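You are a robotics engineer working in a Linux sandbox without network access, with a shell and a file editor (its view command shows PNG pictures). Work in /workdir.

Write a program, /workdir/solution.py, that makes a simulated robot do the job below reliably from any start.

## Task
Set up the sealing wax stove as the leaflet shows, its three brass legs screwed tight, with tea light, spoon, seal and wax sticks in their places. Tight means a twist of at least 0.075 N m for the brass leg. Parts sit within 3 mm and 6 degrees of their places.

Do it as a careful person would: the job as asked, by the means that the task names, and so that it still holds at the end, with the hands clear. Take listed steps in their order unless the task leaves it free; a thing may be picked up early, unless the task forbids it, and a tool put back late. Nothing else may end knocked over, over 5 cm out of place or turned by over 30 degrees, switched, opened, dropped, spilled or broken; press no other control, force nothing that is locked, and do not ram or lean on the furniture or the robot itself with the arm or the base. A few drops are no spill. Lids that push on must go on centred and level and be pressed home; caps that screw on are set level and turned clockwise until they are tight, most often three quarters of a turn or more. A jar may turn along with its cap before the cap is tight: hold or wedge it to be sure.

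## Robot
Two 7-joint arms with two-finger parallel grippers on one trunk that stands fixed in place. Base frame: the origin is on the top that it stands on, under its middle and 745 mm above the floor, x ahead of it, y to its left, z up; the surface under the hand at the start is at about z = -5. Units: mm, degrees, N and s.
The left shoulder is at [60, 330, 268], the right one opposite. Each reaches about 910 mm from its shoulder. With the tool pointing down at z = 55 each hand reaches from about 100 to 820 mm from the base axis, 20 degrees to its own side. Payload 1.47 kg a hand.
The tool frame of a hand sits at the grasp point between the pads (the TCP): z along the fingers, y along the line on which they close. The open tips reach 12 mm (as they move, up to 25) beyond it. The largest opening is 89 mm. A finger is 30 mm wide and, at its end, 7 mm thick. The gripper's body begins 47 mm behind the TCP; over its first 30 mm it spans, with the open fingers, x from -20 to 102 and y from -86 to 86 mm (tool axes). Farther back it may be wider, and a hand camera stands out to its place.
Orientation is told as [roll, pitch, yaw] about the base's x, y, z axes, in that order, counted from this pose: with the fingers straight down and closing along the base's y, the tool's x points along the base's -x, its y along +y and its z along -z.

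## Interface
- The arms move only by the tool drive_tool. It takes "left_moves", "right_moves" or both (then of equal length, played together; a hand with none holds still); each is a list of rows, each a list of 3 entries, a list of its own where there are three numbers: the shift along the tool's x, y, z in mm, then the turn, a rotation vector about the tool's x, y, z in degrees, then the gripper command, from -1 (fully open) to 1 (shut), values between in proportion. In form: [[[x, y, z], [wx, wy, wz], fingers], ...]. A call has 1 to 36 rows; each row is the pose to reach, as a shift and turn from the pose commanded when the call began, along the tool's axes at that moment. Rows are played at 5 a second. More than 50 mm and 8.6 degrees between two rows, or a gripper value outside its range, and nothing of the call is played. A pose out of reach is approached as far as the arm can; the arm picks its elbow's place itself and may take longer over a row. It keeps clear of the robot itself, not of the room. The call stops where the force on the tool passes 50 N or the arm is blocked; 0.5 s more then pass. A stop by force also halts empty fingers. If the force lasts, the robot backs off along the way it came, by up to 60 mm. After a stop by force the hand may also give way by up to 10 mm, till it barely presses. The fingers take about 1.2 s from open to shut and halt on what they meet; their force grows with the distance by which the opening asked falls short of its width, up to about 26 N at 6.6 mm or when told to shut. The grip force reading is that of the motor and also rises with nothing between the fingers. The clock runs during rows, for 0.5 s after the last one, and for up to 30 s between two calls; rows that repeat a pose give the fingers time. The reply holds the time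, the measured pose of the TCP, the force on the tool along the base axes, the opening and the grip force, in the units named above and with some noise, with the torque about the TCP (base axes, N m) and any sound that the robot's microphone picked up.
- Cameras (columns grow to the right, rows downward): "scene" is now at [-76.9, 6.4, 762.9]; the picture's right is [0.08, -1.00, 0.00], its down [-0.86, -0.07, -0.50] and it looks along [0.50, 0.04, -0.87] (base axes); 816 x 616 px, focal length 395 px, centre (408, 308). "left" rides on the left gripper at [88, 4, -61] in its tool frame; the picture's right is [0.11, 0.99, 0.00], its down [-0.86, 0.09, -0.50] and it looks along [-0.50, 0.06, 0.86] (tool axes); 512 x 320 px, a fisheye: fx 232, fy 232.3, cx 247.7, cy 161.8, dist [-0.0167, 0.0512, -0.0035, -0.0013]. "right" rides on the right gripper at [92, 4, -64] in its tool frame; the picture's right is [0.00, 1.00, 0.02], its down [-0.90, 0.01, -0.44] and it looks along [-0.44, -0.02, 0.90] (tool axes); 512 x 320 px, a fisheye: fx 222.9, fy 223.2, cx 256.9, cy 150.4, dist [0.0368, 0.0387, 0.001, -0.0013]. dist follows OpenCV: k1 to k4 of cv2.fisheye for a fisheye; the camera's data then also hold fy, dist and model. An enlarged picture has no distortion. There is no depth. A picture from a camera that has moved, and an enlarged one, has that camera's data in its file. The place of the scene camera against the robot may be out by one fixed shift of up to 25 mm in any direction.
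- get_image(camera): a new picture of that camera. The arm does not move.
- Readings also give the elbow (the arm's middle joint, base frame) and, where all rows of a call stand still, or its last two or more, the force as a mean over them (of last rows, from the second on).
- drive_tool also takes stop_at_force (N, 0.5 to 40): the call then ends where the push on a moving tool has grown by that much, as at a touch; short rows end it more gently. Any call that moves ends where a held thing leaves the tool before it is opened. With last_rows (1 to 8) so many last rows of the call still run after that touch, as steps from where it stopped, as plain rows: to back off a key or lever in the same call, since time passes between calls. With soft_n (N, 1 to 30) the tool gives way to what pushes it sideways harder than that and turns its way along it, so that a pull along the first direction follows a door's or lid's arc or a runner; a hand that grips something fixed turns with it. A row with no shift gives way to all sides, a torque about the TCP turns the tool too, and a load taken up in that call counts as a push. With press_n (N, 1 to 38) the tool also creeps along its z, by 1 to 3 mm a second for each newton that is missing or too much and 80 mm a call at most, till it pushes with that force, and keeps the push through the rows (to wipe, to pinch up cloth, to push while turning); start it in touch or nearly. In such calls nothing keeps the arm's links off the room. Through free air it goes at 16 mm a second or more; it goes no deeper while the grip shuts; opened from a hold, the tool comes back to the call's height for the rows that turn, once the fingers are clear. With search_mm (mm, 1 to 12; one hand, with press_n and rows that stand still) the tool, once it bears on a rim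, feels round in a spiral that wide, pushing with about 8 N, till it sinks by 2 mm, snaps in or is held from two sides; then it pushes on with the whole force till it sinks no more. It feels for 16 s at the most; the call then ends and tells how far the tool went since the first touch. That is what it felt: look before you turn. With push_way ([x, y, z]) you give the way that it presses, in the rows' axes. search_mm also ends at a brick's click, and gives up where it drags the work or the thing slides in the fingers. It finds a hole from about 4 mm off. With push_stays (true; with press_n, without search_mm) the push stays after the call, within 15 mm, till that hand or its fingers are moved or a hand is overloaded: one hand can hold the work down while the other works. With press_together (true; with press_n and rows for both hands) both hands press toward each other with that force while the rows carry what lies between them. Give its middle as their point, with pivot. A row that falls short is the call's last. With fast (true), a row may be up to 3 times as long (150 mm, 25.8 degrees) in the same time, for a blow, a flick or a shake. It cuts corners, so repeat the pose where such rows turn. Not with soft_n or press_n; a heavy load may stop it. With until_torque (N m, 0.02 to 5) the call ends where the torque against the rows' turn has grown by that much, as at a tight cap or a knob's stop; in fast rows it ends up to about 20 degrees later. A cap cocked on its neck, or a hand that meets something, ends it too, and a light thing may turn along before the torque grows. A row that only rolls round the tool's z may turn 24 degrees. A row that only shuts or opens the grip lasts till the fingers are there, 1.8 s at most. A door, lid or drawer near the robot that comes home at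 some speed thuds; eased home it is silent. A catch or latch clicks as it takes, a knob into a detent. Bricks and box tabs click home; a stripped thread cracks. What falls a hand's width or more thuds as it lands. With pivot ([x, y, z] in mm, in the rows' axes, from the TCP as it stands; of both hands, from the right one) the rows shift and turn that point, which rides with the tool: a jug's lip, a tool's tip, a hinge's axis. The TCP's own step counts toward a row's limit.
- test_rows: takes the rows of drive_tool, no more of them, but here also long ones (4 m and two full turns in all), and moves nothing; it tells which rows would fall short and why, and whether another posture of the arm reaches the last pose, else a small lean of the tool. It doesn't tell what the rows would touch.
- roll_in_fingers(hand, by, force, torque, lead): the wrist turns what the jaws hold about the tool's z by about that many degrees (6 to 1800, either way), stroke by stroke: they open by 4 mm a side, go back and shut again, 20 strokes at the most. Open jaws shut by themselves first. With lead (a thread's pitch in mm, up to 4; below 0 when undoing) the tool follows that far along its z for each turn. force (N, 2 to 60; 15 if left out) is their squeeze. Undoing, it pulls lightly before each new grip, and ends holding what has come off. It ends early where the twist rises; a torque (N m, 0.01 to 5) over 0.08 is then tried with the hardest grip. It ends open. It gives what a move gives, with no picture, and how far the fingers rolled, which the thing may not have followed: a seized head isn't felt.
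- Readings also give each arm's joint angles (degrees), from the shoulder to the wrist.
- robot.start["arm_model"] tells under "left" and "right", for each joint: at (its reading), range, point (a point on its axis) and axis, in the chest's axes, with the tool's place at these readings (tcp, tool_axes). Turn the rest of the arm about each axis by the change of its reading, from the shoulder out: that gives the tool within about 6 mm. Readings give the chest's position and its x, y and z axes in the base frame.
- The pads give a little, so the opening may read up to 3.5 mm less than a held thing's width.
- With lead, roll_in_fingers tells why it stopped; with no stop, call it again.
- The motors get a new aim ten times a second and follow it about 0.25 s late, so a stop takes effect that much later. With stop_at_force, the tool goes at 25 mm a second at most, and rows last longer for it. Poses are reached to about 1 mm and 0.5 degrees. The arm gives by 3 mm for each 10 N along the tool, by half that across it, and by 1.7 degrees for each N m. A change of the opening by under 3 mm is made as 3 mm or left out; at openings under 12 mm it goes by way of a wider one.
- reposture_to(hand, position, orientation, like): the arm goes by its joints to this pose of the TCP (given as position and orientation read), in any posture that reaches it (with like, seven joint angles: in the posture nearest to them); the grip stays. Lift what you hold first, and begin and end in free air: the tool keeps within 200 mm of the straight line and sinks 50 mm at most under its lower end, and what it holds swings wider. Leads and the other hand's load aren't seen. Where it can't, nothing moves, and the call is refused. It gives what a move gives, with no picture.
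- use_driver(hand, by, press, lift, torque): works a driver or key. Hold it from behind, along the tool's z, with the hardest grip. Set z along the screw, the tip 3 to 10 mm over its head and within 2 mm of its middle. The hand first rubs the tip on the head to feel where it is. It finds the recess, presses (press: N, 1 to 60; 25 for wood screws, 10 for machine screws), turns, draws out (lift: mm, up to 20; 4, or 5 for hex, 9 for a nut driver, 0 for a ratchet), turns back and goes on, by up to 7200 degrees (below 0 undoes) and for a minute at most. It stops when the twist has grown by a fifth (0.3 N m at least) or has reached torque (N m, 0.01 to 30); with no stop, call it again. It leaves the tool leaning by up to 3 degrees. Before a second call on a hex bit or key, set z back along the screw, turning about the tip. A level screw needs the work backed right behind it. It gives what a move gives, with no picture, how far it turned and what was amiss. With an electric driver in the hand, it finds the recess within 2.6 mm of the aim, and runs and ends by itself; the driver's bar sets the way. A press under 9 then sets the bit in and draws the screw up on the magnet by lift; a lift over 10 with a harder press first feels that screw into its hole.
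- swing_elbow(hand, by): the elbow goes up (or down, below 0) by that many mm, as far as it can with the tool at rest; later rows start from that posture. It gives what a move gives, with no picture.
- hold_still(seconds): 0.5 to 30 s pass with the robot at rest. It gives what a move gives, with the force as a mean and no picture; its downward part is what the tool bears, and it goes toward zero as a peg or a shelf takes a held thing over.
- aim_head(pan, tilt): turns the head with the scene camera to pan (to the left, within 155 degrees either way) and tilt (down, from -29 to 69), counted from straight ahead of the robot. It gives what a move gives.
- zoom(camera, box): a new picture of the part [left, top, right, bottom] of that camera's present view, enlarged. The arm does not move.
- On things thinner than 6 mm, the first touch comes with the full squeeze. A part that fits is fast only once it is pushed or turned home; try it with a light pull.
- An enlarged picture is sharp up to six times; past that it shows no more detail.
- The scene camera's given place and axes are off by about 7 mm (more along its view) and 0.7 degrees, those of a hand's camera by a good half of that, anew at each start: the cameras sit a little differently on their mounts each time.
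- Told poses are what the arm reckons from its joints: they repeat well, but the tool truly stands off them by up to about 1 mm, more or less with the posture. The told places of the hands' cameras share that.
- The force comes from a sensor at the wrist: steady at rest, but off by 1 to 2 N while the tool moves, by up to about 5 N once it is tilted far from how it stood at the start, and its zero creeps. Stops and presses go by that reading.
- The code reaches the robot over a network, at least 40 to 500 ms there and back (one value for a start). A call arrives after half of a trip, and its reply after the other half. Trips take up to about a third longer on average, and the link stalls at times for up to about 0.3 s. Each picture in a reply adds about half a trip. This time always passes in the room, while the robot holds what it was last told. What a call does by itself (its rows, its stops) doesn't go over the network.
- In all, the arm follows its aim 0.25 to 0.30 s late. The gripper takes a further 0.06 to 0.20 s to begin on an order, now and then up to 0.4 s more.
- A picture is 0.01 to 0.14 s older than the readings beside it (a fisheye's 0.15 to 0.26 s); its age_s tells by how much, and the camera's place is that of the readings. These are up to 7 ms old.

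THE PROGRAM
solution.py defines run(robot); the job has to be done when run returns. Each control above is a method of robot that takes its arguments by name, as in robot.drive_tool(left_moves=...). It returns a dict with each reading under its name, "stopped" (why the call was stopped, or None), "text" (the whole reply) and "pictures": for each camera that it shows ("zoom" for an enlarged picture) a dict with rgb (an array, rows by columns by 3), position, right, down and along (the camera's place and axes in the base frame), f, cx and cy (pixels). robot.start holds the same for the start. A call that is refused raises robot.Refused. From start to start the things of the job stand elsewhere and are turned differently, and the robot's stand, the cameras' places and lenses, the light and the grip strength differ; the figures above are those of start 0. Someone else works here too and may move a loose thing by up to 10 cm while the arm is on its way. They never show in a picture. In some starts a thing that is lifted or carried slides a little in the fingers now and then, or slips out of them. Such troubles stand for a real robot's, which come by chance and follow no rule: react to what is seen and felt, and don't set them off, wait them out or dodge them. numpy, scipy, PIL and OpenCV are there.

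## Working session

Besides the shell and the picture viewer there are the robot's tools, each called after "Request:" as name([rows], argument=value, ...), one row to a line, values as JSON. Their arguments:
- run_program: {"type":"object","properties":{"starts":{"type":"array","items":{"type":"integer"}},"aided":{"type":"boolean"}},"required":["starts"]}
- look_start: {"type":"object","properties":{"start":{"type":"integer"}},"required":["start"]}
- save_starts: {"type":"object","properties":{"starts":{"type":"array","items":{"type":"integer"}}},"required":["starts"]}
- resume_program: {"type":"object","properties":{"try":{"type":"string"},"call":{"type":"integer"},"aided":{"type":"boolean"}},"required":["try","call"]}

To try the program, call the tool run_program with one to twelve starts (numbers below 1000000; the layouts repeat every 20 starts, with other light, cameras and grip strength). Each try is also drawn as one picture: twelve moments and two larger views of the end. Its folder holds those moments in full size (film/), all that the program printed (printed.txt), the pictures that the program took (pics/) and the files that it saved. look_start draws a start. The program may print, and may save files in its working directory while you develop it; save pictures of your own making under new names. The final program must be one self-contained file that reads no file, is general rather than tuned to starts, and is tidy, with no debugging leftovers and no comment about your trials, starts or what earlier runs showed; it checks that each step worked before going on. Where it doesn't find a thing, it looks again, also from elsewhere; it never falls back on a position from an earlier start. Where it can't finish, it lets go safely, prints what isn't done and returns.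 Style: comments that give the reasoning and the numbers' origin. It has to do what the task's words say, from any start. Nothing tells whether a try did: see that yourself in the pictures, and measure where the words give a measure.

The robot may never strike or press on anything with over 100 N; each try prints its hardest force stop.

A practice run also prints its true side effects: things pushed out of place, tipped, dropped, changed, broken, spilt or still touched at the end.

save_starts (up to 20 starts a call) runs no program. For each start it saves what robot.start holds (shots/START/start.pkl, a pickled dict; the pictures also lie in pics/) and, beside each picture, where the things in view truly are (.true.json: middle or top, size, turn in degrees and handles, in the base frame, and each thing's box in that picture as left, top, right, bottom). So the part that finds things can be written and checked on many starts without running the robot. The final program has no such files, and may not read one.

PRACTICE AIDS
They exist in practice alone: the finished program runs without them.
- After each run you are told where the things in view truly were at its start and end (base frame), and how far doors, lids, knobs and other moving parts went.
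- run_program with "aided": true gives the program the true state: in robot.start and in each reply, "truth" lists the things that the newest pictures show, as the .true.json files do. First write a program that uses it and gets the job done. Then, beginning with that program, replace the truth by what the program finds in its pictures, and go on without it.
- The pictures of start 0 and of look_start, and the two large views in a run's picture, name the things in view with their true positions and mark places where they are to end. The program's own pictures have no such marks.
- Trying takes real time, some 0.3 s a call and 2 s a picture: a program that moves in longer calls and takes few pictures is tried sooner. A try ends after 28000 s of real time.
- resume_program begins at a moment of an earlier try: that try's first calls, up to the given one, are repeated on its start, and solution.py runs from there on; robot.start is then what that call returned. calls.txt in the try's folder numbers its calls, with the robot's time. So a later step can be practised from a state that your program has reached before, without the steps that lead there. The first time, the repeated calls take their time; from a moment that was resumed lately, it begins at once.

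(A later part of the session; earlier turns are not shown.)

```bash
cd /workdir && cat mk.sh && wc -l src/*.py && ls && cat x5.py
```

```text
#!/bin/sh
# ./mk.sh -> dev build with hooks; ./mk.sh final -> DEV lines stripped
cd /workdir; F="src/kin.py src/body.py src/room.py src/route.py src/arm.py src/view.py src/parts.py src/calib.py src/bench.py src/job.py"
if [ "$1" = final ]; then cat $F | grep -v '# DEV$' > solution.py; else cat $F exp/hooks.py "$@" > solution.py; fi
python -m py_compile solution.py; wc -l solution.py
   193 src/arm.py
   310 src/bench.py
    53 src/body.py
    89 src/calib.py
   461 src/job.py
   150 src/kin.py
   357 src/parts.py
    72 src/room.py
   120 src/route.py
   232 src/view.py
  2037 total
__pycache__
calib.pkl
dev.py
ed.py
exp
mk.sh
mont.py
old
pics
runs
shots
show.py
sim.py
solution.py
src
start0
starts.pkl
v1.py
v2.py
v3.py
v4.py
v5.py
v6.py
v7.py
v8.py
w1.py
w2.py
w3.py
x1.py
x2.py
x3.py
x4.py
x5.py
x6.py
x7.py
x8.py
x9.py
from sim import *
def nt(*a):
    if a[0] in('pick','put','replan','TROUBLE'): print(*a,flush=True)
dev.note=nt
r,b=bench_for(8); T=b.things
for t in T[:6]: t.pose=t.seat; t.done=True
b.rest(); t=T[6]; dev.advance(b,t); print(t.centre,t.pose[:3,2])
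H=picks(b,t); print(len(H)); G=spot_goals(b,t,True); print([g[1][:2,3].round().tolist() for g in G[::18]]); seen=set()
for cost,way,grip,width,opening,seats in H:
    o=orientation_of(way[2][:3,:3]).round()
    if tuple(o) in seen or abs(o[0])>5: continue
    seen.add(tuple(o)); s='%.0f %s w%.0f'%(cost,o,width)
    for a in b.arms:
        p=a.posture_for(way,hand_spheres(opening),b.solids()); s+=' | %s %s %s'%(a.hand[0],p and p[1].round(),bool(placing(b,a,t,grip,width,G,False)))
    print(s)
```

```bash
cd /workdir && sed -n 1,520p src/job.py
```

```text
def leeway(bench, thing, ways, width):
    """For each way of the hand, (cost, opening): the widest opening round this width that leaves room to spare."""
    ways = np.reshape(ways, (-1, 3, 4, 4))
    ways = np.concatenate([ways, (ways[:, 1:] + ways[:, :-1]) / 2], 1)
    others = [solid for solid in bench.solids(thing) if solid not in bench.floors]
    costs, openings = np.full(len(ways), np.inf), np.zeros(len(ways))
    open_cases = np.arange(len(ways))
    for play, price in ((16, 0), (8, 5), (4.5, 14)):
        if len(open_cases):
            opening = min(width + play, WIDE)
            shape = np.r_[hand_spheres(opening), hand_spheres(width)]
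            shape[shape[:, 3] > 12, 3] += 3  # the gripper's body is known less well than its fingers
            spheres = carried(ways[open_cases], shape)
            room, floor = gaps(spheres, others, 8.0).min((1, 2)), gaps(spheres, bench.floors, 2.0).min((1, 2))
            enough = (room > 0.8 - bench.whim / 25) & (floor > 0.5)  # after setbacks, a brush is worth the try
            cost = np.where(enough, price + 0.8 * (8 - room) ** 2, np.inf)
            better = cost < costs[open_cases]
            costs[open_cases[better]], openings[open_cases[better]] = cost[better], opening
            open_cases = open_cases[(cost > 5) & (np.minimum(room, floor) > -7)]
    return zip(costs, openings)


def picks(bench, thing):
    """(cost, way, grip, width, opening, fit for seating) for each hold that the hand has room for, the best first."""
    if not thing.upright:
        thing.pose = alike(thing, thing.pose, pose(axes=np.array([Z, np.cross(thing.pose[:3, 2], Z), 0 * Z]).T))
    top = apply(thing.pose, thing.points)[:, 2].max()
    found = []
    for cost, hold, width, seats in thing.holds():
        tools = [tool for tool in thing.pose @ np.array(thing.turns()) @ hold
                 if tool[2, 2] < -0.42 and abs(tool[2, 1]) < 0.53]
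        ways = []
        for tool in tools:
            # Out between the pads until the tips clear the part, then back along the fingers.
            up = unit(Z - tool[:3, 1] * tool[2, 1])
            tips = apply(tool, [(x, 0, tip_reach(width)) for x in (-16, 16)])[:, 2].min()
            near = shifted(tool, up * max(top - tips + 5, 18))
            ways.append([shifted(near, 25 * Z - 40 * tool[:3, 2]), near, tool])
        for way, (price, opening) in zip(ways, leeway(bench, thing, ways, width)):
            if price < np.inf:
                tool = way[2]
                price += 50 * abs(tool[2, 1]) + sum(45 * (np.abs(tool - miss) < [0.2, 0.2, 0.2, 5]).all()
                                                    for miss in thing.misses)
                found.append((cost + price, way, inv(tool) @ thing.pose, width, opening, seats))
    return bench.ranked(found)


def seat_goals(thing):
    return [(0, thing.seat @ turn) for turn in thing.turns()]


def spot_goals(bench, thing, upright):
    """(cost, pose) for setting a part down on bare, roomy places of the mat, standing or lying."""
    axes, height = max(thing.rests, key=lambda rest: (rest[0][2, 2] > 0.5) == upright)
    rest = pose(Z * height * thing.scale - axes @ thing.middle * [1, 1, 0], axes)
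    spots = bench.on_board(list(product(range(-280, 281, 35), range(-100, 141, 30), [-22])))
    room = gaps(np.c_[spots + 8 * Z, np.zeros(len(spots))], [s for s in bench.solids(thing) if s not in bench.floors[:2]], 90.0)
    room -= np.hypot(*apply(rest, thing.points)[:, :2].T).max()
    cost = 0.05 * np.linalg.norm(spots - thing.seat[:3, 3], axis=1) + 0.4 * np.maximum(0, 55 - room)
    chosen = []
    for i in np.argsort(cost):
        if room[i] > 15 and len(chosen) < 6 and all(np.linalg.norm(spots[i] - spots[j]) > 60 for j in chosen):
            chosen.append(i)
    # One that lies is stood up most easily if it points sideways, neither at the robot nor at the leaflet.
    turned = [pose(axes=axes) @ rest for axes in rot(Z, np.arange(0, 360, 20))]
    return [(cost[i] + 15 * abs(at[0, 2]), shifted(at, spots[i])) for i in chosen for at in turned]


def placing(bench, arm, thing, grip, width, goals, seating):
    """(cost, q, arm, way, goal, opening) for the best of the goals that the arm can bring the part to, or None."""
    near = 10 + thing.entry * seating
    above = max(near + 25, 90 + (bench.base.pose - thing.seat)[2, 3]) if seating else 55  # 90 clears the fork
    ways = [[shifted(goal @ inv(grip), Z * up) for up in (above, near, 0)] for _, goal in goals]
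    scene_eye, options = camera_pose(bench.camera.lens)[:3, 3], []
    for (cost, goal), way, (price, opening) in zip(goals, ways, leeway(bench, thing, ways, width)):
        if price < np.inf:
            # The scene camera should see the part in the hand too, and from another side than the hand's camera.
            points = apply(way[1] @ grip, thing.points[::7])
            seen = in_sight(scene_eye, points, carried(way[1], hand_spheres(width))).mean()
            along = unit(scene_eye - points[0]) @ unit((way[1] @ arm.bracket)[:3, 3] - points[0])
            lean = np.degrees(np.arccos(np.clip(-way[1][2, 2], -1, 1)))  # a level hand needs a long way round
            cost += price + 30 * (1 - seen) + 40 * max(0, along - 0.5) + max(0, lean - 47)
            options.append((cost, arm, way, goal, opening))
    if seating and type(thing) is Leg and len(options) < len(goals):
        return None  # the hand has to turn right round there
    return bench.cheapest(options, np.r_[hand_spheres(width), carried(grip, thing.spheres())], bench.solids(thing))


def plan(bench, thing, holds, goals, seating):
    """(q, arm, way, grip, width, opening) for the best pick from which one of the goals can be reached, or None."""
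    solids, placings, blocked, found = bench.solids(), {}, set(), []
    for cost, way, grip, width, opening, seats in holds:
        if len(found) > 40 or found and cost > found[0][1] + 25:
            break
        for arm in bench.arms if seats or not seating else []:
            # Holds that differ only by a turn about the vertical place alike; those that only shift reach alike.
            kind = (arm, width, *np.round((goals[0][1] @ inv(grip))[2], 2), round(np.linalg.norm(grip[:3, 3])),
                    round(grip[0, 3]))
            bearing = (arm, *np.round(way[2][:3, :3], 2).flat)
            if bearing in blocked or not placings.get(kind, True):
                continue
            posture = arm.posture_for(way, hand_spheres(opening), solids)
            if not posture:
                blocked.add(bearing)
                continue
            if kind not in placings:
                placings[kind] = placing(bench, arm, thing, grip, width, goals, seating)
            if placings[kind]:
                stretch = 0.04 * np.linalg.norm(thing.centre - arm.chain.point[0])
                found.append((cost + 0.2 * posture[0] + placings[kind][0] + stretch, cost,
                              posture[1], arm, way, grip, width, opening))
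    return min(found, key=first)[2:] if found else None


def last_look(bench, thing, arm):
    """How far the part lies from where the hand expects it. At this distance the arm's own error drops out."""
    view, solids = bench.look(arm, thing.centre, thing.radius + 20), bench.solids(thing)
    at = fit(thing, [view], thing.pose, (3, 3, 0.01, 0.01, 0.01, 0.3), solids)
    shift, across = apply(at - thing.pose, thing.middle), arm.aim[:3, 1]
    judge(bench, "near", thing, [view], at, rating_of(thing, [view], at, solids))  # DEV
    if not thing.upright:  # the camera may look along it, and only the way across it matters
        shift = across * (shift @ across)
    if rating_of(thing, [view], at, solids) < 0.21 or np.linalg.norm(shift) > 3.5:  # a bare place rates about 0.1
        raise Trouble(f"the {thing.name} is no longer where it was")
    return shift


def pick(bench, thing, q, arm, way, grip, width, opening):
    above, near, tool = way
    note("pick", thing.name, arm.hand, tool[:3, 3], orientation_of(tool[:3, :3]), "open", opening, "q", q)  # DEV
    thing.misses.append(tool)  # until it has worked
    arm.other.rest()
    arm.drive(opening=opening)
    arm.travel(q, way)
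    arm.approach(above, near)
    try:
        shift = last_look(bench, thing, arm)
        for aside in np.outer((0, 1.2, -1.2), tool[:3, 1]):  # the ring leaves the jaws less than a millimetre of room
            arm.settle_at(shifted(near, shift + aside))
            arm.touch(shifted(tool, shift + aside), 2.5)
            if np.linalg.norm((arm.measured() - tool)[:3, 3] - shift - aside) < 2.5:
                break
            arm.drive(shifted(near, shift + aside), step=5)
        else:
            raise Trouble(f"the fingers met something beside the {thing.name}")
        # Far enough under its width for the full squeeze, yet not shut, as the tips go deeper on their way.
        arm.drive(opening=max(width - 11, 0))
        if not -4.5 < arm.opening - width < 3:
            arm.drive(opening=opening)
            raise Trouble(f"the fingers missed the {thing.name}")
        arm.held, arm.grip, thing.pose, thing.misses = thing, grip, None, []
        arm.nominal = grip  # DEV
    finally:
        arm.withdraw(near, above)


def sighting(bench, eye, arm, seating):
    """A view of the held part; over the base it is shifted to fit the base itself. Gives the shift too."""
    thing, at = arm.held, arm.measured() @ arm.grip
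    view = bench.look(eye, apply(at, thing.middle / 2), thing.radius + 35)
    stray = np.zeros(3)
    if seating:
        thing.pose, base = at, bench.base
        stray = (base.pose - fit(base, [view], base.pose, (1, 1, 0.01, 0.001, 0.001, 0.001), bench.solids(),
                                 (2.5, 1.5, 1)))[:3, 3]
        thing.pose, view.told = None, shifted(view.told, stray)
    return view, stray


def in_fingers(thing, views, tool, grip, opening, solids):
    """(rating, pose) of a held part if it has kept its place in the fingers, and the same if it has slid."""
    at = tool @ grip
    # It slides and turns in the plane of the pads.
    shifts = np.array(list(product(np.arange(-12, 12.1, 1.5), [0], np.arange(-12, 15.1, 1.5)))) @ tool[:3, :3].T
    pads, tried = tool @ pose((0, 0, tip_reach(opening) - 6 - thing.swivel)), []
    for pitch, roll in product(range(-24, 25, 6), range(-thing.swivel, thing.swivel + 1, 4)):
        turned = pads @ pose(axes=from_rotvec([roll, pitch, 0])) @ inv(pads) @ at
        ratings = sum(rate(thing, view, turned, shifts, 1.5, solids) for view in views)
        tried.append((ratings.max(), shifted(turned, shifts[ratings.argmax()])))
    starts = [at] + [start for _, start in sorted(tried, key=first)[-2:]]
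    spread = (5, 0.4 + thing.swivel / 4, 5, 1 + thing.swivel / 2, 8, 3)
    return (best_fit(thing, views, [at], (0.7, 0.3, 0.4, 0.2, 0.3, 0.5), solids, tool[:3, :3]),
            best_fit(thing, views, starts, spread, solids, tool[:3, :3]))


def weigh_up(bench, arm, seating):
    """Correct arm.grip by what the cameras show; gives how far the arm truly stands from its told place."""
    thing, solids = arm.held.off_the_mat(), bench.solids()
    own, stray = sighting(bench, arm, arm, seating)
    views, tool = [own, sighting(bench, None, arm, seating)[0]], shifted(arm.measured(), stray)
    if seating:
        try:
            points = apply(tool @ arm.grip, thing.points[thing.points[:, 2] < 10][::5])
            bench.hover(points, distance=250, arms=[arm.other], abeam=tool[:3, 1])
            views.append(sighting(bench, arm.other, arm, seating)[0])
        except Trouble:
            note("no side view")  # DEV
            pass
        arm.other.rest()
    kept, slid = in_fingers(thing, views, tool, arm.grip, arm.opening, solids)
    own_gain = rating_of(thing, [own], slid[1], solids) / rating_of(thing, [own], kept[1], solids)
    rating, at = slid if slid[0] > 1.1 * kept[0] and own_gain > 1.12 else kept
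    judge(bench, "held", arm.held, views, at, rating)  # DEV
    change = inv(tool) @ at @ inv(arm.grip)  # DEV
    note("grip change", apply(inv(tool) @ at - arm.grip, thing.middle), rotvec(change[:3, :3]), "kept %.2f slid %.2f own %.2f" % (kept[0], slid[0], own_gain))  # DEV
    arm.grip = inv(tool) @ at
    return stray


def line_up(bench, arm, goal, height, seating):
    """Bring the held part to a height straight over the goal; gives the tool's told pose with the part at the goal."""
    thing = arm.held
    for _ in range(4):
        stray = weigh_up(bench, arm, seating)
        now = arm.measured() @ arm.grip
        wanted = shifted(alike(thing, goal, now), -stray)
        tool = wanted @ inv(arm.grip)
        off, turned = apart(thing, shifted(wanted, height * Z), now)
        note("line up", off, turned)  # DEV
        if turned > 25:
            raise Trouble(f"the {thing.name} has turned too far in the fingers")
        arm.settle_at(shifted(tool, height * Z))
        if off < 2 and turned < 2:
            break
    return tool


def put(bench, arm, width, goals, seating):
    """Carry the held part to the best of the goals, lower it until it bears, and let go."""
    thing = arm.held
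    choice = placing(bench, arm, thing, arm.grip, width, goals, seating)
    if not choice:
        raise Trouble(f"no room to set the {thing.name} down")
    _, q, _, way, goal, opening = choice
    above, near, tool = way
    note("put", thing.name, seating, tool[:3, 3], orientation_of(tool[:3, :3]), "open", opening, "q", q)  # DEV
    height = (near - tool)[2, 3]
    arm.other.rest()
    arm.travel(q, way)
    arm.approach(above, near)
    try:
        if seating:
            insert(bench, arm, goal, height)
        else:
            tool = line_up(bench, arm, goal, height, False)
            arm.touch(shifted(tool, -10 * Z))
            note("short of mat", (arm.measured() - tool)[2, 3])  # DEV
            if (arm.measured() - tool)[2, 3] > 6:
                raise Trouble(f"something lies where the {thing.name} was to go")
        if seating and type(thing) is Leg:
            screw(arm, thing)
        arm.held, thing.pose = None, goal
        arm.drive(opening=opening)
    finally:
        rise = max((above - arm.aim)[2, 3], height + 15)
        arm.withdraw(shifted(arm.aim, (height + 15) * Z), shifted(arm.aim, rise * Z))


def insert(bench, arm, goal, height):
    """Lower the held part into its seat; where it lands on the rim, feel round for the way in."""
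    thing = arm.held
    proud = 5 if type(thing) is Leg else 2.3  # a leg sinks only to the start of its thread, 3.3 mm above its seat
    for _ in range(3):
        tool = line_up(bench, arm, goal, height, True)
        arm.touch(shifted(tool, -2.5 * Z))
        note("short of seat", arm.measured()[2, 3] - tool[2, 3])  # DEV
        if (arm.measured() - tool)[2, 3] > proud:
            arm.drive(settle=2, press_n=6, search_mm=2.5, push_way=(-arm.aim[2, :3]).tolist())
            note("short of seat after search", arm.measured()[2, 3] - tool[2, 3])  # DEV
        if (arm.measured() - tool)[2, 3] <= proud:
            return
        arm.drive(shifted(tool, height * Z), step=4)
    raise Trouble(f"the {thing.name} does not go into its seat")


TIGHT = 0.1  # N m: the 0.075 that the task asks for, and the wrist sensor's noise


def twist(arm, leg):
    """Turn a leg on with the full grip until the pads slip on it; gives the twist that it stood."""
    arm.drive(opening=leg.width + 8)
    if arm.spare_roll() < 60:
        arm.drive(arm.aim @ pose(axes=rot(Z, -60)), turn=20)
    arm.wait(2)
    zero, twists = arm.read("torque")[2], []
    arm.drive(opening=0)
    for _ in range(7):
        arm.drive(arm.aim @ pose(axes=rot(Z, 7)), turn=3.5, settle=0)
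        twists.append(arm.read("torque")[2] - zero)
    arm.drive(opening=leg.width + 8)
    note("twist", np.array(twists), np.mean(twists[2:]))  # DEV
    return np.mean(twists[2:])


def screw(arm, leg):
    """Screw tight the leg that the hand has just set on its stud; its thread is about three turns long."""
    # A quarter turn about the stud lets the thread take before the fingers let go to centre themselves.
    stud, start = pose((arm.measured() @ arm.grip)[:3, 3]), arm.aim
    arm.play([stud @ pose(-Z * turn / 360, rot(Z, -turn)) @ inv(stud) @ start
              for turn in np.linspace(0, np.clip(arm.spare_roll(), 1, 90), 16)[1:]], until_torque=0.12)
    arm.held, leg.pose = None, leg.seat
    arm.drive(opening=leg.width + 10)
    hold = next(leg.holds())[1]
    arm.settle_at(alike(leg, stud, arm.aim @ inv(hold)) @ hold)
    rolled = 0
    for _ in range(3):  # a call rolls for a minute, about 1000 degrees; the pitch is a millimetre
        reply = arm.move("roll_in_fingers", None, hand=arm.hand, by=1800, lead=leg.scale, torque=TIGHT)
        rolled += reply["fingers rolled"]
        if reply["stopped"]:
            if rolled < 500:  # stiff so early, it sits cocked on its stud
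                break
            if twist(arm, leg) > 0.85 * TIGHT or "torque asked" in reply["stopped"]:
                leg.done = True
                return
    arm.move("roll_in_fingers", None, hand=arm.hand, by=-min(rolled + 360, 1800), lead=-leg.scale)
    arm.drive(opening=leg.width - 11)
    if arm.opening > leg.width - 4:
        arm.held, arm.grip, leg.pose = leg, inv(hold), None
    raise Trouble(f"the {leg.name} does not screw tight")


def is_seated(bench, thing):
    """Whether close views from several sides show the part in its place, well within the 3 mm and 6 degrees asked."""
    bench.check_base()
    solids, views = bench.solids(thing), []
    upper = apply(thing.seat, thing.points[thing.points[:, 2] > thing.middle[2]][::9])
    starts = [thing.seat, shifted(thing.seat, 0.7 * thing.entry * Z)]
    for _ in range(4):
        views.append(bench.look(bench.hover(upper, views, but=thing), thing.centre, thing.radius + 35))
        if len(views) > 1:
            rating, at = best_fit(thing.off_the_mat(), views, starts, (2, 2, 3, 3, 3, 4), solids)
            judge(bench, "seated", thing, views, at, rating)  # DEV
            note("seated?", apply(at - thing.seat, thing.middle), apart(thing, at, thing.seat)[1])  # DEV
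            if rating > 0.33 and np.less(apart(thing, at, thing.seat), (2.5, 5)).all():  # seated, it rates about 0.5
                return True
    return False


def set_aside(bench, thing):
    """Move a part to a roomy spot on the mat, standing if the hand can manage that. Gives whether it was moved."""
    holds = picks(bench, thing)
    # It is never laid down, and from a roomy spot it is moved only to stand it up.
    for upright in (True, False)[:2 - int(thing.upright) - int(thing.parked)]:
        goals = spot_goals(bench, thing, upright)
        choice = plan(bench, thing, holds, goals, False) if goals else None
        if choice:
            pick(bench, thing, *choice)
            put(bench, choice[1], choice[4], goals, False)
            thing.parked_at = thing.centre
            return True
    return False


def advance(bench, thing):
    """One pick and place that brings a part nearer to its seat: into it, upright, or with more room round it."""
    bench.check_base()
    bench.check_others(thing)
    bench.locate(thing)
    choice = plan(bench, thing, picks(bench, thing), seat_goals(thing), True) if thing.upright else None
    if choice:
        pick(bench, thing, *choice)
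        put(bench, choice[1], choice[4], seat_goals(thing), True)
        thing.done = thing.done or is_seated(bench, thing)
    elif not set_aside(bench, thing):
        for other in bench.neighbours(thing, thing.seat if thing.parked and thing.upright else thing.pose):
            if not other.parked:
                bench.locate(other)
                if set_aside(bench, other):
                    return
        thing.parked_at = None
        raise Trouble(f"no hand can bring the {thing.name} to its seat")


def clear_hands(bench):
    """Set down whatever a hand still holds: on a bare spot if it gets there, else gently right below."""
    for arm, attempt in product(bench.arms, range(5)):
        thing = arm.held
        with suppress(Trouble):
            if thing and attempt < 4:
                bench.whim = 20 * attempt
                bench.check_others(thing)
                goals = spot_goals(bench, thing, True) + [(cost + 60, at) for cost, at in spot_goals(bench, thing, False)]
                put(bench, arm, arm.opening, goals, False)
            elif thing:
                start = arm.aim
                arm.touch(shifted(start, -start[2, 3] * Z), 4)
                arm.held, thing.lost_at = None, arm.aim[:3, 3]
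                arm.drive(opening=min(arm.opening + 8, WIDE))
                arm.drive(start)
    with suppress(Trouble):
        bench.rest()


def seat_all(bench, things):
    """Seat parts among which the order is free; one that gives trouble waits for the others."""
    for _ in range(16 * len(things)):
        thing = min((thing for thing in things if not thing.done), key=lambda thing: thing.setbacks, default=None)
        if thing is None:
            return
        if thing.setbacks > 6:
            break
        try:
            bench.whim = min(20 * thing.setbacks, 60)
            advance(bench, thing)
        except Trouble as trouble:
            print(f"Setback: {trouble}.")
            note("TROUBLE", trouble)  # DEV
            thing.setbacks += not isinstance(trouble, Slip)  # a slip says nothing against the way chosen
            clear_hands(bench)
    raise Trouble(f"the {things[0].name} cannot be seated")


def still_seated(bench, thing):
    """A quick look by the scene camera, and close ones only if that leaves doubt."""
    view = bench.look(None, thing.centre, 110)
    rating = rating_of(thing, [view], thing.seat, bench.solids(thing), 1.2)
    judge(bench, "still", thing, [view], thing.seat, rating)  # DEV
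    return rating > thing.sure or is_seated(bench, thing)


def set_up_stove(bench):
    for pan in (0, 20, -20, None):
        try:
            bench.set_up()
            break
        except Trouble as trouble:
            if pan is None:
                raise
            print(f"Setback: {trouble}.")
            note("TROUBLE", trouble)  # DEV
            bench.whim += 20
            bench.turn_head(pan)
    things = bench.things
    for _ in range(3):
        for step in (things[:3], things[3:4], things[4:5], things[5:6], things[6:7], things[7:]):  # as in the leaflet
            seat_all(bench, step)
        bench.rest()
        bench.check_base()
        # Later work can only have disturbed what lies open; the spoon vouches for the ring that it rests on.
        for thing in things[5:]:
            thing.done = still_seated(bench, thing)
        if all(thing.done for thing in things):
            break


def run(robot):
    bench = Bench(robot)
    try:
        set_up_stove(bench)
    except Trouble as trouble:
        print(f"Giving up: {trouble}.")
        note("GIVING UP", trouble)  # DEV
    except Exception:  # DEV
        note("CRASH", traceback.format_exc()); print("CRASH"); STATE["limit"] = 10**9  # DEV
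    finish(bench)  # DEV
    if bench.fixed:
        clear_hands(bench)
    left = [thing.name for thing in bench.things if not thing.done] if bench.things else ["all parts"]
    print(f"Not in place: {', '.join(left)}." if left else "The stove is set up.")
```

```bash
cd /workdir && cat src/kin.py src/body.py src/room.py src/route.py
```

```text
from contextlib import suppress
from functools import lru_cache
from itertools import chain as chain_of, product

import numpy as np
import cv2
from scipy.spatial.transform import Rotation

X, Y, Z = np.eye(3)


class Trouble(Exception):
    """A step did not work out; the program clears its hands, looks again and has another go."""


class Refusal(Trouble):
    """The robot refused a call, and nothing moved."""


class Slip(Trouble):
    """A held part has left its place in the fingers."""


def unit(v):
    v = np.asarray(v, float)
    return v / np.linalg.norm(v, axis=-1, keepdims=True)


def rot(axis, degrees):
    """Rotation matrices about one axis, for one angle or an array of them."""
    x, y, z = unit(axis)
    k = np.array([[0, -z, y], [z, 0, -x], [-y, x, 0]])
    a = np.radians(np.asarray(degrees, float))[..., None, None]
    return np.eye(3) + np.sin(a) * k + (1 - np.cos(a)) * (k @ k)


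def rotvec(matrix):
    return Rotation.from_matrix(matrix).as_rotvec(degrees=True)


def from_rotvec(vector):
    return Rotation.from_rotvec(vector, degrees=True).as_matrix()


def pose(position=(0, 0, 0), axes=np.eye(3)):
    t = np.eye(4)
    t[:3, :3], t[:3, 3] = axes, position
    return t


def apply(t, points):
    return np.asarray(points, float) @ t[:3, :3].T + t[:3, 3]


def shifted(t, by):
    return pose(t[:3, 3] + by, t[:3, :3])


def wrap(degrees, period=360):
    return degrees - period * np.round(degrees / period)


def first(items):
    return items[0]


def nearest(points, options):
    """For each point, the nearest of the options."""
    return options[np.linalg.norm(points[:, None] - options, axis=-1).argmin(1)]


inv = np.linalg.inv
DOWN = np.diag([-1.0, 1.0, -1.0])  # the tool's axes at orientation [0, 0, 0]


def axes_of(orientation):
    return Rotation.from_euler("xyz", orientation, degrees=True).as_matrix() @ DOWN


def orientation_of(axes):
    return Rotation.from_matrix(axes @ DOWN).as_euler("xyz", degrees=True)


class Chain:
    """Kinematics of one arm, taken from robot.start["arm_model"] and wound back to all joints at zero."""

    def __init__(self, start, hand):
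        model = start["arm_model"][hand]
        t = pose(start["chest position"], np.array(start["chest axes"]).T)
        self.point, self.axis = [], []
        for point, axis, reading in zip(model["point"], model["axis"], model["at"]):
            self.point.append(apply(t, point))
            self.axis.append(np.round(t[:3, :3] @ axis))
            back = rot(axis, -reading)
            t = t @ pose(point - back @ point, back)
        self.tool = t @ pose(model["tcp"], np.array(model["tool_axes"]).T)
        self.low, self.high = np.array(model["range"]).T

    def joint(self, i, angles):
        t = np.zeros(np.shape(angles) + (4, 4))
        t[..., :3, :3] = rot(self.axis[i], angles)
        t[..., :3, 3] = self.point[i] - t[..., :3, :3] @ self.point[i]
        t[..., 3, 3] = 1
        return t

    def links(self, q):
        """How each of the seven links has moved from its place at zero, for joint angles q (..., 7)."""
        q = np.asarray(q, float)
        moves = [self.joint(0, q[..., 0])]
        for i in range(1, 7):
            moves.append(moves[-1] @ self.joint(i, q[..., i]))
        return moves

    def forward(self, q):
        return self.links(q)[-1] @ self.tool

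    def postures(self, target, step=8.0, spare=8.0):
        """The joint angles that give the tool's pose, about step degrees apart, by a sweep of the last joint.

        The first three axes meet in the shoulder and the fifth and sixth in the wrist, so the distance between
        these two points fixes the elbow, and the shoulder's bearing from the wrist fixes joints five and six.
        """
        shoulder, elbow, wrist = self.point[0], self.point[3], self.point[4]
        sign = self.axis[0][2]
        q7 = np.arange(self.low[6] + spare, self.high[6] - spare, 0.5)
        sixth = target @ inv(self.tool) @ self.joint(6, -q7)
        home = shoulder - (sixth[:, :3, :3] @ wrist + sixth[:, :3, 3])
        upper, fore = shoulder - elbow, wrist - elbow
        a, b = np.linalg.norm(upper), np.linalg.norm(fore)
        found = []
        with np.errstate(invalid="ignore"):
            inner = np.arccos((a * a + b * b - (home**2).sum(1)) / (2 * a * b))
            q4 = np.degrees(np.arctan2(upper[0], upper[2]) - np.arctan2(fore[0], fore[2]) - inner) % 360
            in4 = rot(Y, -q4) @ upper - fore
            in6 = np.einsum("nji,nj->ni", sixth[:, :3, :3], home)
            swing = np.arccos(in4[:, 2] / np.hypot(in6[:, 0], in6[:, 2]))
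        for branch in (swing, -swing):
            q6 = np.degrees(branch - np.arctan2(in6[:, 0], in6[:, 2]))
            in5 = np.einsum("nij,nj->ni", rot(Y, q6), in6)
            q5 = np.degrees(np.arctan2(in4[:, 1], in4[:, 0]) - np.arctan2(in5[:, 1], in5[:, 0]))
            r = sixth[:, :3, :3] @ rot(Y, -q6) @ rot(Z, -q5) @ rot(Y, -q4)
            q1 = np.degrees(np.arctan2(r[:, 1, 2], r[:, 0, 2]))
            q2 = np.degrees(np.arctan2(np.hypot(r[:, 0, 2], r[:, 1, 2]), r[:, 2, 2]))
            q3 = np.degrees(np.arctan2(r[:, 2, 1], -r[:, 2, 0]))
            for half, lean in ((0, q2), (180, -q2)):
                found.append(np.stack([sign * q1 + half, lean, sign * q3 + half, q4, sign * q5, q6, q7], 1))
        q = wrap(np.concatenate(found))
        q = q[((q >= self.low + spare) & (q <= self.high - spare)).all(1)]
        way = np.cumsum(np.linalg.norm(np.diff(q, axis=0, prepend=q[:1]), axis=1))
        return q[np.unique(way // step, return_index=True)[1]]


def beads(a, b, radius, gap=None):
    """Spheres [x, y, z, radius] in a row from a to b."""
    a, b = np.array(a, float), np.array(b, float)
    n = int(np.ceil(np.linalg.norm(b - a) / (gap or radius))) + 1
    return np.c_[np.linspace(a, b, n), np.full(n, radius)]


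# The right arm at zero as spheres round its shoulder, by link; the left arm is its mirror image. The joints' places
# are those of arm_model, the radii and the housings that bulge to one side were measured in the scene picture.
LINK_SPHERES = {
    0: np.r_[beads((0, 0, -215), (0, 0, 0), 50), beads((0, 40, 0), (0, 90, 0), 52)],
    1: np.r_[beads((0, 100, 40), (0, 95, 90), 44), beads((0, 60, 110), (0, 0, 125), 50), [[0, 0, 175, 48]]],
    2: beads((10, 0, 215), (52, 0, 293), 50),
    3: np.r_[beads((52, -40, 293), (52, -90, 293), 50), beads((30, -95, 320), (-25, -92, 385), 44),
             beads((-25, -45, 385), (-25, 0, 385), 48), [[-25, 0, 440, 44]]],
    4: np.r_[beads((-25, 0, 490), (-25, -5, 535), 42), beads((-25, -45, 560), (-25, -65, 635), 40)],
    5: np.r_[beads((-25, 0, 635), (-101, 0, 635), 44), [[-101, 0, 670, 42]]],
}


def tip_reach(opening):
    """How far the finger tips stand beyond the TCP: they swing on 55 mm links, 12 mm when open, 25 at most."""
    return np.sqrt(55.0**2 - (opening / 2 - 9) ** 2) - 29.9


@lru_cache(200)
def hand_spheres(opening):
    """The gripper as spheres in the tool frame: finger plates with their ribs, knuckles, body and camera."""
    tip, half = tip_reach(opening), opening / 2
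    side = [beads((-12.5, half + 3.5, z), (12.5, half + 3.5, z), 3.5, 6.3) for z in (tip - 3.5, tip - 9)]
    side += [beads((x, half + 3.5, tip - 15), (x, half + 3.5, tip - 38), 3.5, 6) for x in (-12.5, 12.5)]
    side += [beads((0, half + 7, tip - 14), (0, half + 7, tip - 36), 7)]
    side += [beads((x, half + 12, tip - 47), (x, half + 26, tip - 61), 11) for x in (-6, 6)]
    side += [[[0, 42 + 0.7 * half, -55 - 0.3 * half, 15], [0, 45 + 0.3 * half, -80, 14]]]
    side += [beads((x, 8, -60), (x, 36, -60), 14) for x in (-7, 7)] + [[[0, 26, -80, 29], [0, 18, -108, 36]]]
    side = np.concatenate(side + [beads((-42, 6, -90), (-42, 6, -110), 17)])  # the box on the gripper's back
    middle = [beads((0, 0, -135), (0, 0, -185), 41), [[0, -44, -157, 14], [0, 44, -157, 14]],
              [[96, 3, -75, 25]], beads((40, 0, -108), (80, 3, -85), 10, 16)]
    return np.concatenate([side, side * [1, -1, 1, 1]] + middle)


def carried(moves, spheres):
    """Spheres (n, 4) moved by each of the transforms (..., 4, 4)."""
    centres = spheres[:, :3] @ np.swapaxes(moves[..., :3, :3], -1, -2) + moves[..., None, :3, 3]
    return np.concatenate([centres, np.broadcast_to(spheres[:, 3:], centres.shape[:-1] + (1,))], -1)


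def arm_spheres(chain, q, first=0):
    moves = chain.links(q)
    mirror, shoulder = [1, chain.axis[0][2], 1, 1], np.r_[chain.point[0], 0]
    return np.concatenate([carried(moves[i], s * mirror + shoulder) for i, s in LINK_SPHERES.items() if i >= first], -2)


class Solid:
    """A box, or with round_=True a cylinder along z, that lies between two corners in some frame."""

    def __init__(self, frame, low, high, round_=False):
        low, high = np.array(low, float), np.array(high, float)
        self.frame, self.half, self.round = frame @ pose((low + high) / 2), (high - low) / 2, round_
        self.extent = np.abs(self.frame[:3, :3]) @ self.half
        self.top = self.frame[2, 3] + self.extent[2]

    def distance(self, points):
        local = (points - self.frame[:3, 3]) @ self.frame[:3, :3]
        if self.round:
            out = np.stack([np.hypot(local[..., 0], local[..., 1]), np.abs(local[..., 2])], -1) - self.half[1:]
        else:
            out = np.abs(local) - self.half
        return np.linalg.norm(np.maximum(out, 0), axis=-1) + np.minimum(out.max(-1), 0)


def drum(frame, radius, bottom, top, at=(0, 0)):
    return Solid(frame, (at[0] - radius, at[1] - radius, bottom), (at[0] + radius, at[1] + radius, top), True)


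FAR = 40.0  # more room than this counts as free


def gaps(spheres, solids, far=FAR):
    """For each sphere (..., 4), its distance to the nearest solid, or far at most."""
    flat = spheres.reshape(-1, 4)
    least = np.full(len(flat), far)
    low, high = (flat[:, :3] - flat[:, 3:] - far).T.copy(), (flat[:, :3] + flat[:, 3:] + far).T.copy()
    lowest, highest = low.min(1), high.max(1)
    for solid in solids:
        a, b = solid.frame[:3, 3] - solid.extent, solid.frame[:3, 3] + solid.extent
        if (lowest > b).any() or (highest < a).any():
            continue
        near = np.flatnonzero(((low < b[:, None]) & (high > a[:, None])).all(0))
        if len(near):
            least[near] = np.minimum(least[near], solid.distance(flat[near, :3]) - flat[near, 3])
    return least.reshape(spheres.shape[:-1])


def sphere_gap(a, b):
    """The least distance between two sets of spheres, (..., n, 4) and (..., m, 4)."""
    a, b = a.astype(np.float32), b.astype(np.float32)
    p, q = a[..., :3], b[..., :3]
    square = (p * p).sum(-1)[..., None] + (q * q).sum(-1)[..., None, :] - 2 * p @ np.swapaxes(q, -1, -2)
    return (np.sqrt(np.abs(square)) - a[..., 3:] - b[..., None, :, 3]).min((-1, -2))


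# The robot's fixed parts, as the hand cameras show them: the camera mast's foot, neck, cross block and leaning
# pole, the head, and the arms' foot plates and flanges.
MAST = [
    drum(pose(), 56, -15, 58), drum(pose(), 36, 58, 90), Solid(pose(), (-128, -30, 88), (78, 30, 112)),
    drum(pose((-12, 0, 110), rot(Y, -14)), 22, 0, 680), Solid(pose(), (-220, -70, 700), (-50, 70, 840)),
]
FEET = [solid for y in (-330, 330) for solid in (
    Solid(pose((60, y, 0)), (-75, -75, -15), (75, 75, 2)), drum(pose(), 64, 0, 14, (60, y)))]


def walls(board):
    """The corner of the room in which the bench stands, round the middle of the project board's top.

    The board is fixed on the bench: the side wall is 615 mm to its right, the back wall 370 mm behind it, with a
    shelf high up. The leaflet leans back by 30 degrees from 166 mm behind; it may stand further to either side.
    """
    return [
        Solid(board, (612, -2000, -100), (900, 600, 2000)), Solid(board, (-2000, 365, -100), (900, 600, 2000)),
        Solid(board, (-700, 120, 620), (900, 600, 2000)),
        Solid(board @ pose((0, 166, -12), rot(X, -28)), (-300, 0, -100), (300, 200, 305)),
    ]


LINK_MARGIN = 14.0  # the links' spheres are good to about 10 mm, and the arm lands a few degrees off a posture asked
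OWN_MARGIN = 28.0  # below this the robot may itself refuse a posture
TRAVEL_MARGIN = 22.0  # a part seen by the scene camera alone may be 12 mm off, and moves cut corners
REST = np.array([0.0, -25, 0, 125, 0, 80, 0])  # hand high and straight ahead of its shoulder, beside the board
STRIDE = np.array([35, 35, 35, 35, 45, 45, 120])  # the most that each joint turns in one call


class Route:
    """A way through free air for an arm and its load, from its present posture to a goal."""

    def __init__(self, arm, goal):
        self.arm, self.chain, self.ends = arm, arm.chain, np.array([arm.q, goal])
        self.shape, self.solids, self.other = arm.shape(), arm.bench.solids(), arm.other.spheres()
        self.short = np.minimum(self.room(self.ends) - 0.5, 0)

    def room(self, q):
        """For postures q, what is to spare round the links, round the hand, and in the lean of a load that spills."""
        tool, held = self.chain.forward(q), self.arm.held
        level = tool[:, 2, :3] @ self.arm.grip[:3, 2] if held and held.spills else np.ones(len(q))
        return np.stack([self.arm.link_room(q, self.shape, self.solids, self.other),
                         gaps(carried(tool, self.shape), self.solids).min(1) - TRAVEL_MARGIN,
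                         100 * (level - np.cos(np.radians(20)))], 1)

    def free(self, a, b):
        """Whether the straight run in joint space is clear. An end may itself be tight: near it, no tighter will do."""
        q = np.linspace(a, b, int(np.abs((b - a) * [1, 1, 1, 1, 0.6, 0.6, 0.3]).max() / 1.5) + 2)
        nearness = np.clip(1.2 - np.linalg.norm((q[:, None] - self.ends)[..., :6], axis=-1) / 25, 0, 1)
        return bool((self.room(q) >= (nearness[..., None] * self.short).min(1)).all())

    def low_ways(self):
        """Ways that keep a load low, as it may fall: the hand turns as in joint space while the load goes straight."""
        run = np.linspace(*self.ends, max(int(1.5 * np.abs(np.diff(self.ends, axis=0) / STRIDE).max()) + 2, 5))
        tools = self.chain.forward(run)
        places = (tools @ self.arm.grip)[:, :3, 3]
        shifts = np.linspace(places[0], places[-1], len(run)) - places
        for lift, ahead in product((0, 35, 70, 110), (0, 70, 140)):
            options = [self.chain.postures(shifted(tool, shift + lift * Z + ahead * X), 3.0)
                       for tool, shift in zip(tools[1:-1], shifts[1:-1])]
            stops = [nearest(q[None], postures)[0] for q, postures in zip(run[1:-1], options) if len(postures)]
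            yield [self.ends[0], *stops, self.ends[1]]

    def detour(self):
        """A way found by growing a random tree from each end, with its short cuts taken."""
        rng = self.arm.bench.rng
        low = np.maximum(np.minimum(self.ends.min(0), REST) - 35, self.chain.low + 8)
        high = np.minimum(np.maximum(self.ends.max(0), REST) + 35, self.chain.high - 8)
        trees = [[[end]] for end in self.ends]
        for i in range(400):
            q = rng.uniform(low, high)
            if i % 3 < 2:  # mostly postures with the hand high and pointing down
                q[1:6] = REST[1:6] + rng.uniform(-20, 25) * np.array([1, 0, -1, 0, 0])
                q[[3, 5]] += rng.uniform(-10, 15) * np.array([1, -1])
            met = []
            for tree in trees:
                branch = min(tree, key=lambda b: np.linalg.norm((b[-1] - q)[:6]))
                if self.free(branch[-1], q):
                    tree.append(branch + [q])
                    met.append(tree[-1])
                elif self.free(branch[-1], 0.7 * branch[-1] + 0.3 * q):
                    tree.append(branch + [0.7 * branch[-1] + 0.3 * q])
            if len(met) == 2:
                way, kept = met[0] + met[1][-2::-1], [0]
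                while kept[-1] < len(way) - 1:
                    at = kept[-1]
                    kept.append(next(j for j in range(len(way) - 1, at, -1) if j == at + 1 or self.free(way[at], way[j])))
                return [way[j] for j in kept]
        raise Trouble(f"no clear way for the {self.arm.hand} arm")

    def stops(self):
        """The postures on the way, both ends included, a stride apart at most."""
        for way in chain_of(self.low_ways() if self.arm.held else [], [list(self.ends)]):
            if all(map(self.free, way, way[1:])):
                break
        else:
            way = self.detour()
        return way[:1] + [q for a, b in zip(way, way[1:])
                          for q in np.linspace(a, b, int(np.abs((b - a) / STRIDE).max()) + 2)[1:]]

    def reposture(self, q, target):
        """Go to the next stop by the joints, which keeps the elbow on the plan; gives whether that was done.

        In a tight or nearly singular posture reposture_to may pick a quite different one, so it is not asked there.
        """
        arm, run = self.arm, np.linspace(self.arm.q, q, 12)
        hand = hand_spheres(arm.opening)
        body = np.concatenate([arm_spheres(self.chain, run, 1), carried(self.chain.forward(run), hand)], 1)
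        room = min(arm.own_room(run, hand, self.other).min(), gaps(body, MAST + FEET).min())
        if room < OWN_MARGIN + 10 or abs(q[1]) < 7 or abs(q[5]) < 10 or not self.free(arm.q, q):
            return False
        try:
            arm.move("reposture_to", target, hand=arm.hand, position=target[:3, 3].tolist(),
                     orientation=orientation_of(target[:3, :3]).tolist(), like=q.tolist())
        except Refusal:
            return False
        return True

    def glide(self, last, q, target):
        """Go to the next stop by drive_tool, if the elbow stays clear that way too; gives whether that was done."""
        track = [*self.chain.forward(np.linspace(last, q, min(int(np.abs(q - last).sum() / 6) + 3, 36)))[1:], target]
        room = self.arm.follow(self.arm.q[None], track[::-5][::-1], self.shape, self.solids, self.other)[0]
        if room[0] < self.short[:, 0].min() - LINK_MARGIN / 2:
            return False
        self.arm.play(track)
        return True

    def take(self, end):
        """Go along the way to the tool pose end; gives False as soon as the arm cannot keep to it."""
        stops = self.stops()
        for last, q in zip(stops, stops[1:]):
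            target = end if q is stops[-1] else self.chain.forward(q)
            strayed = np.abs((self.arm.q - last) / STRIDE)[3:6].max() > 1
            if strayed or not (self.reposture(q, target) or self.glide(last, q, target)):
                return False
            if self.arm.bench.readings["stopped"]:
                raise Trouble(f"the {self.arm.hand} arm was stopped on its way")
            if np.linalg.norm((self.arm.measured() - target)[:3, 3]) > 4:
                return False
        return True
```

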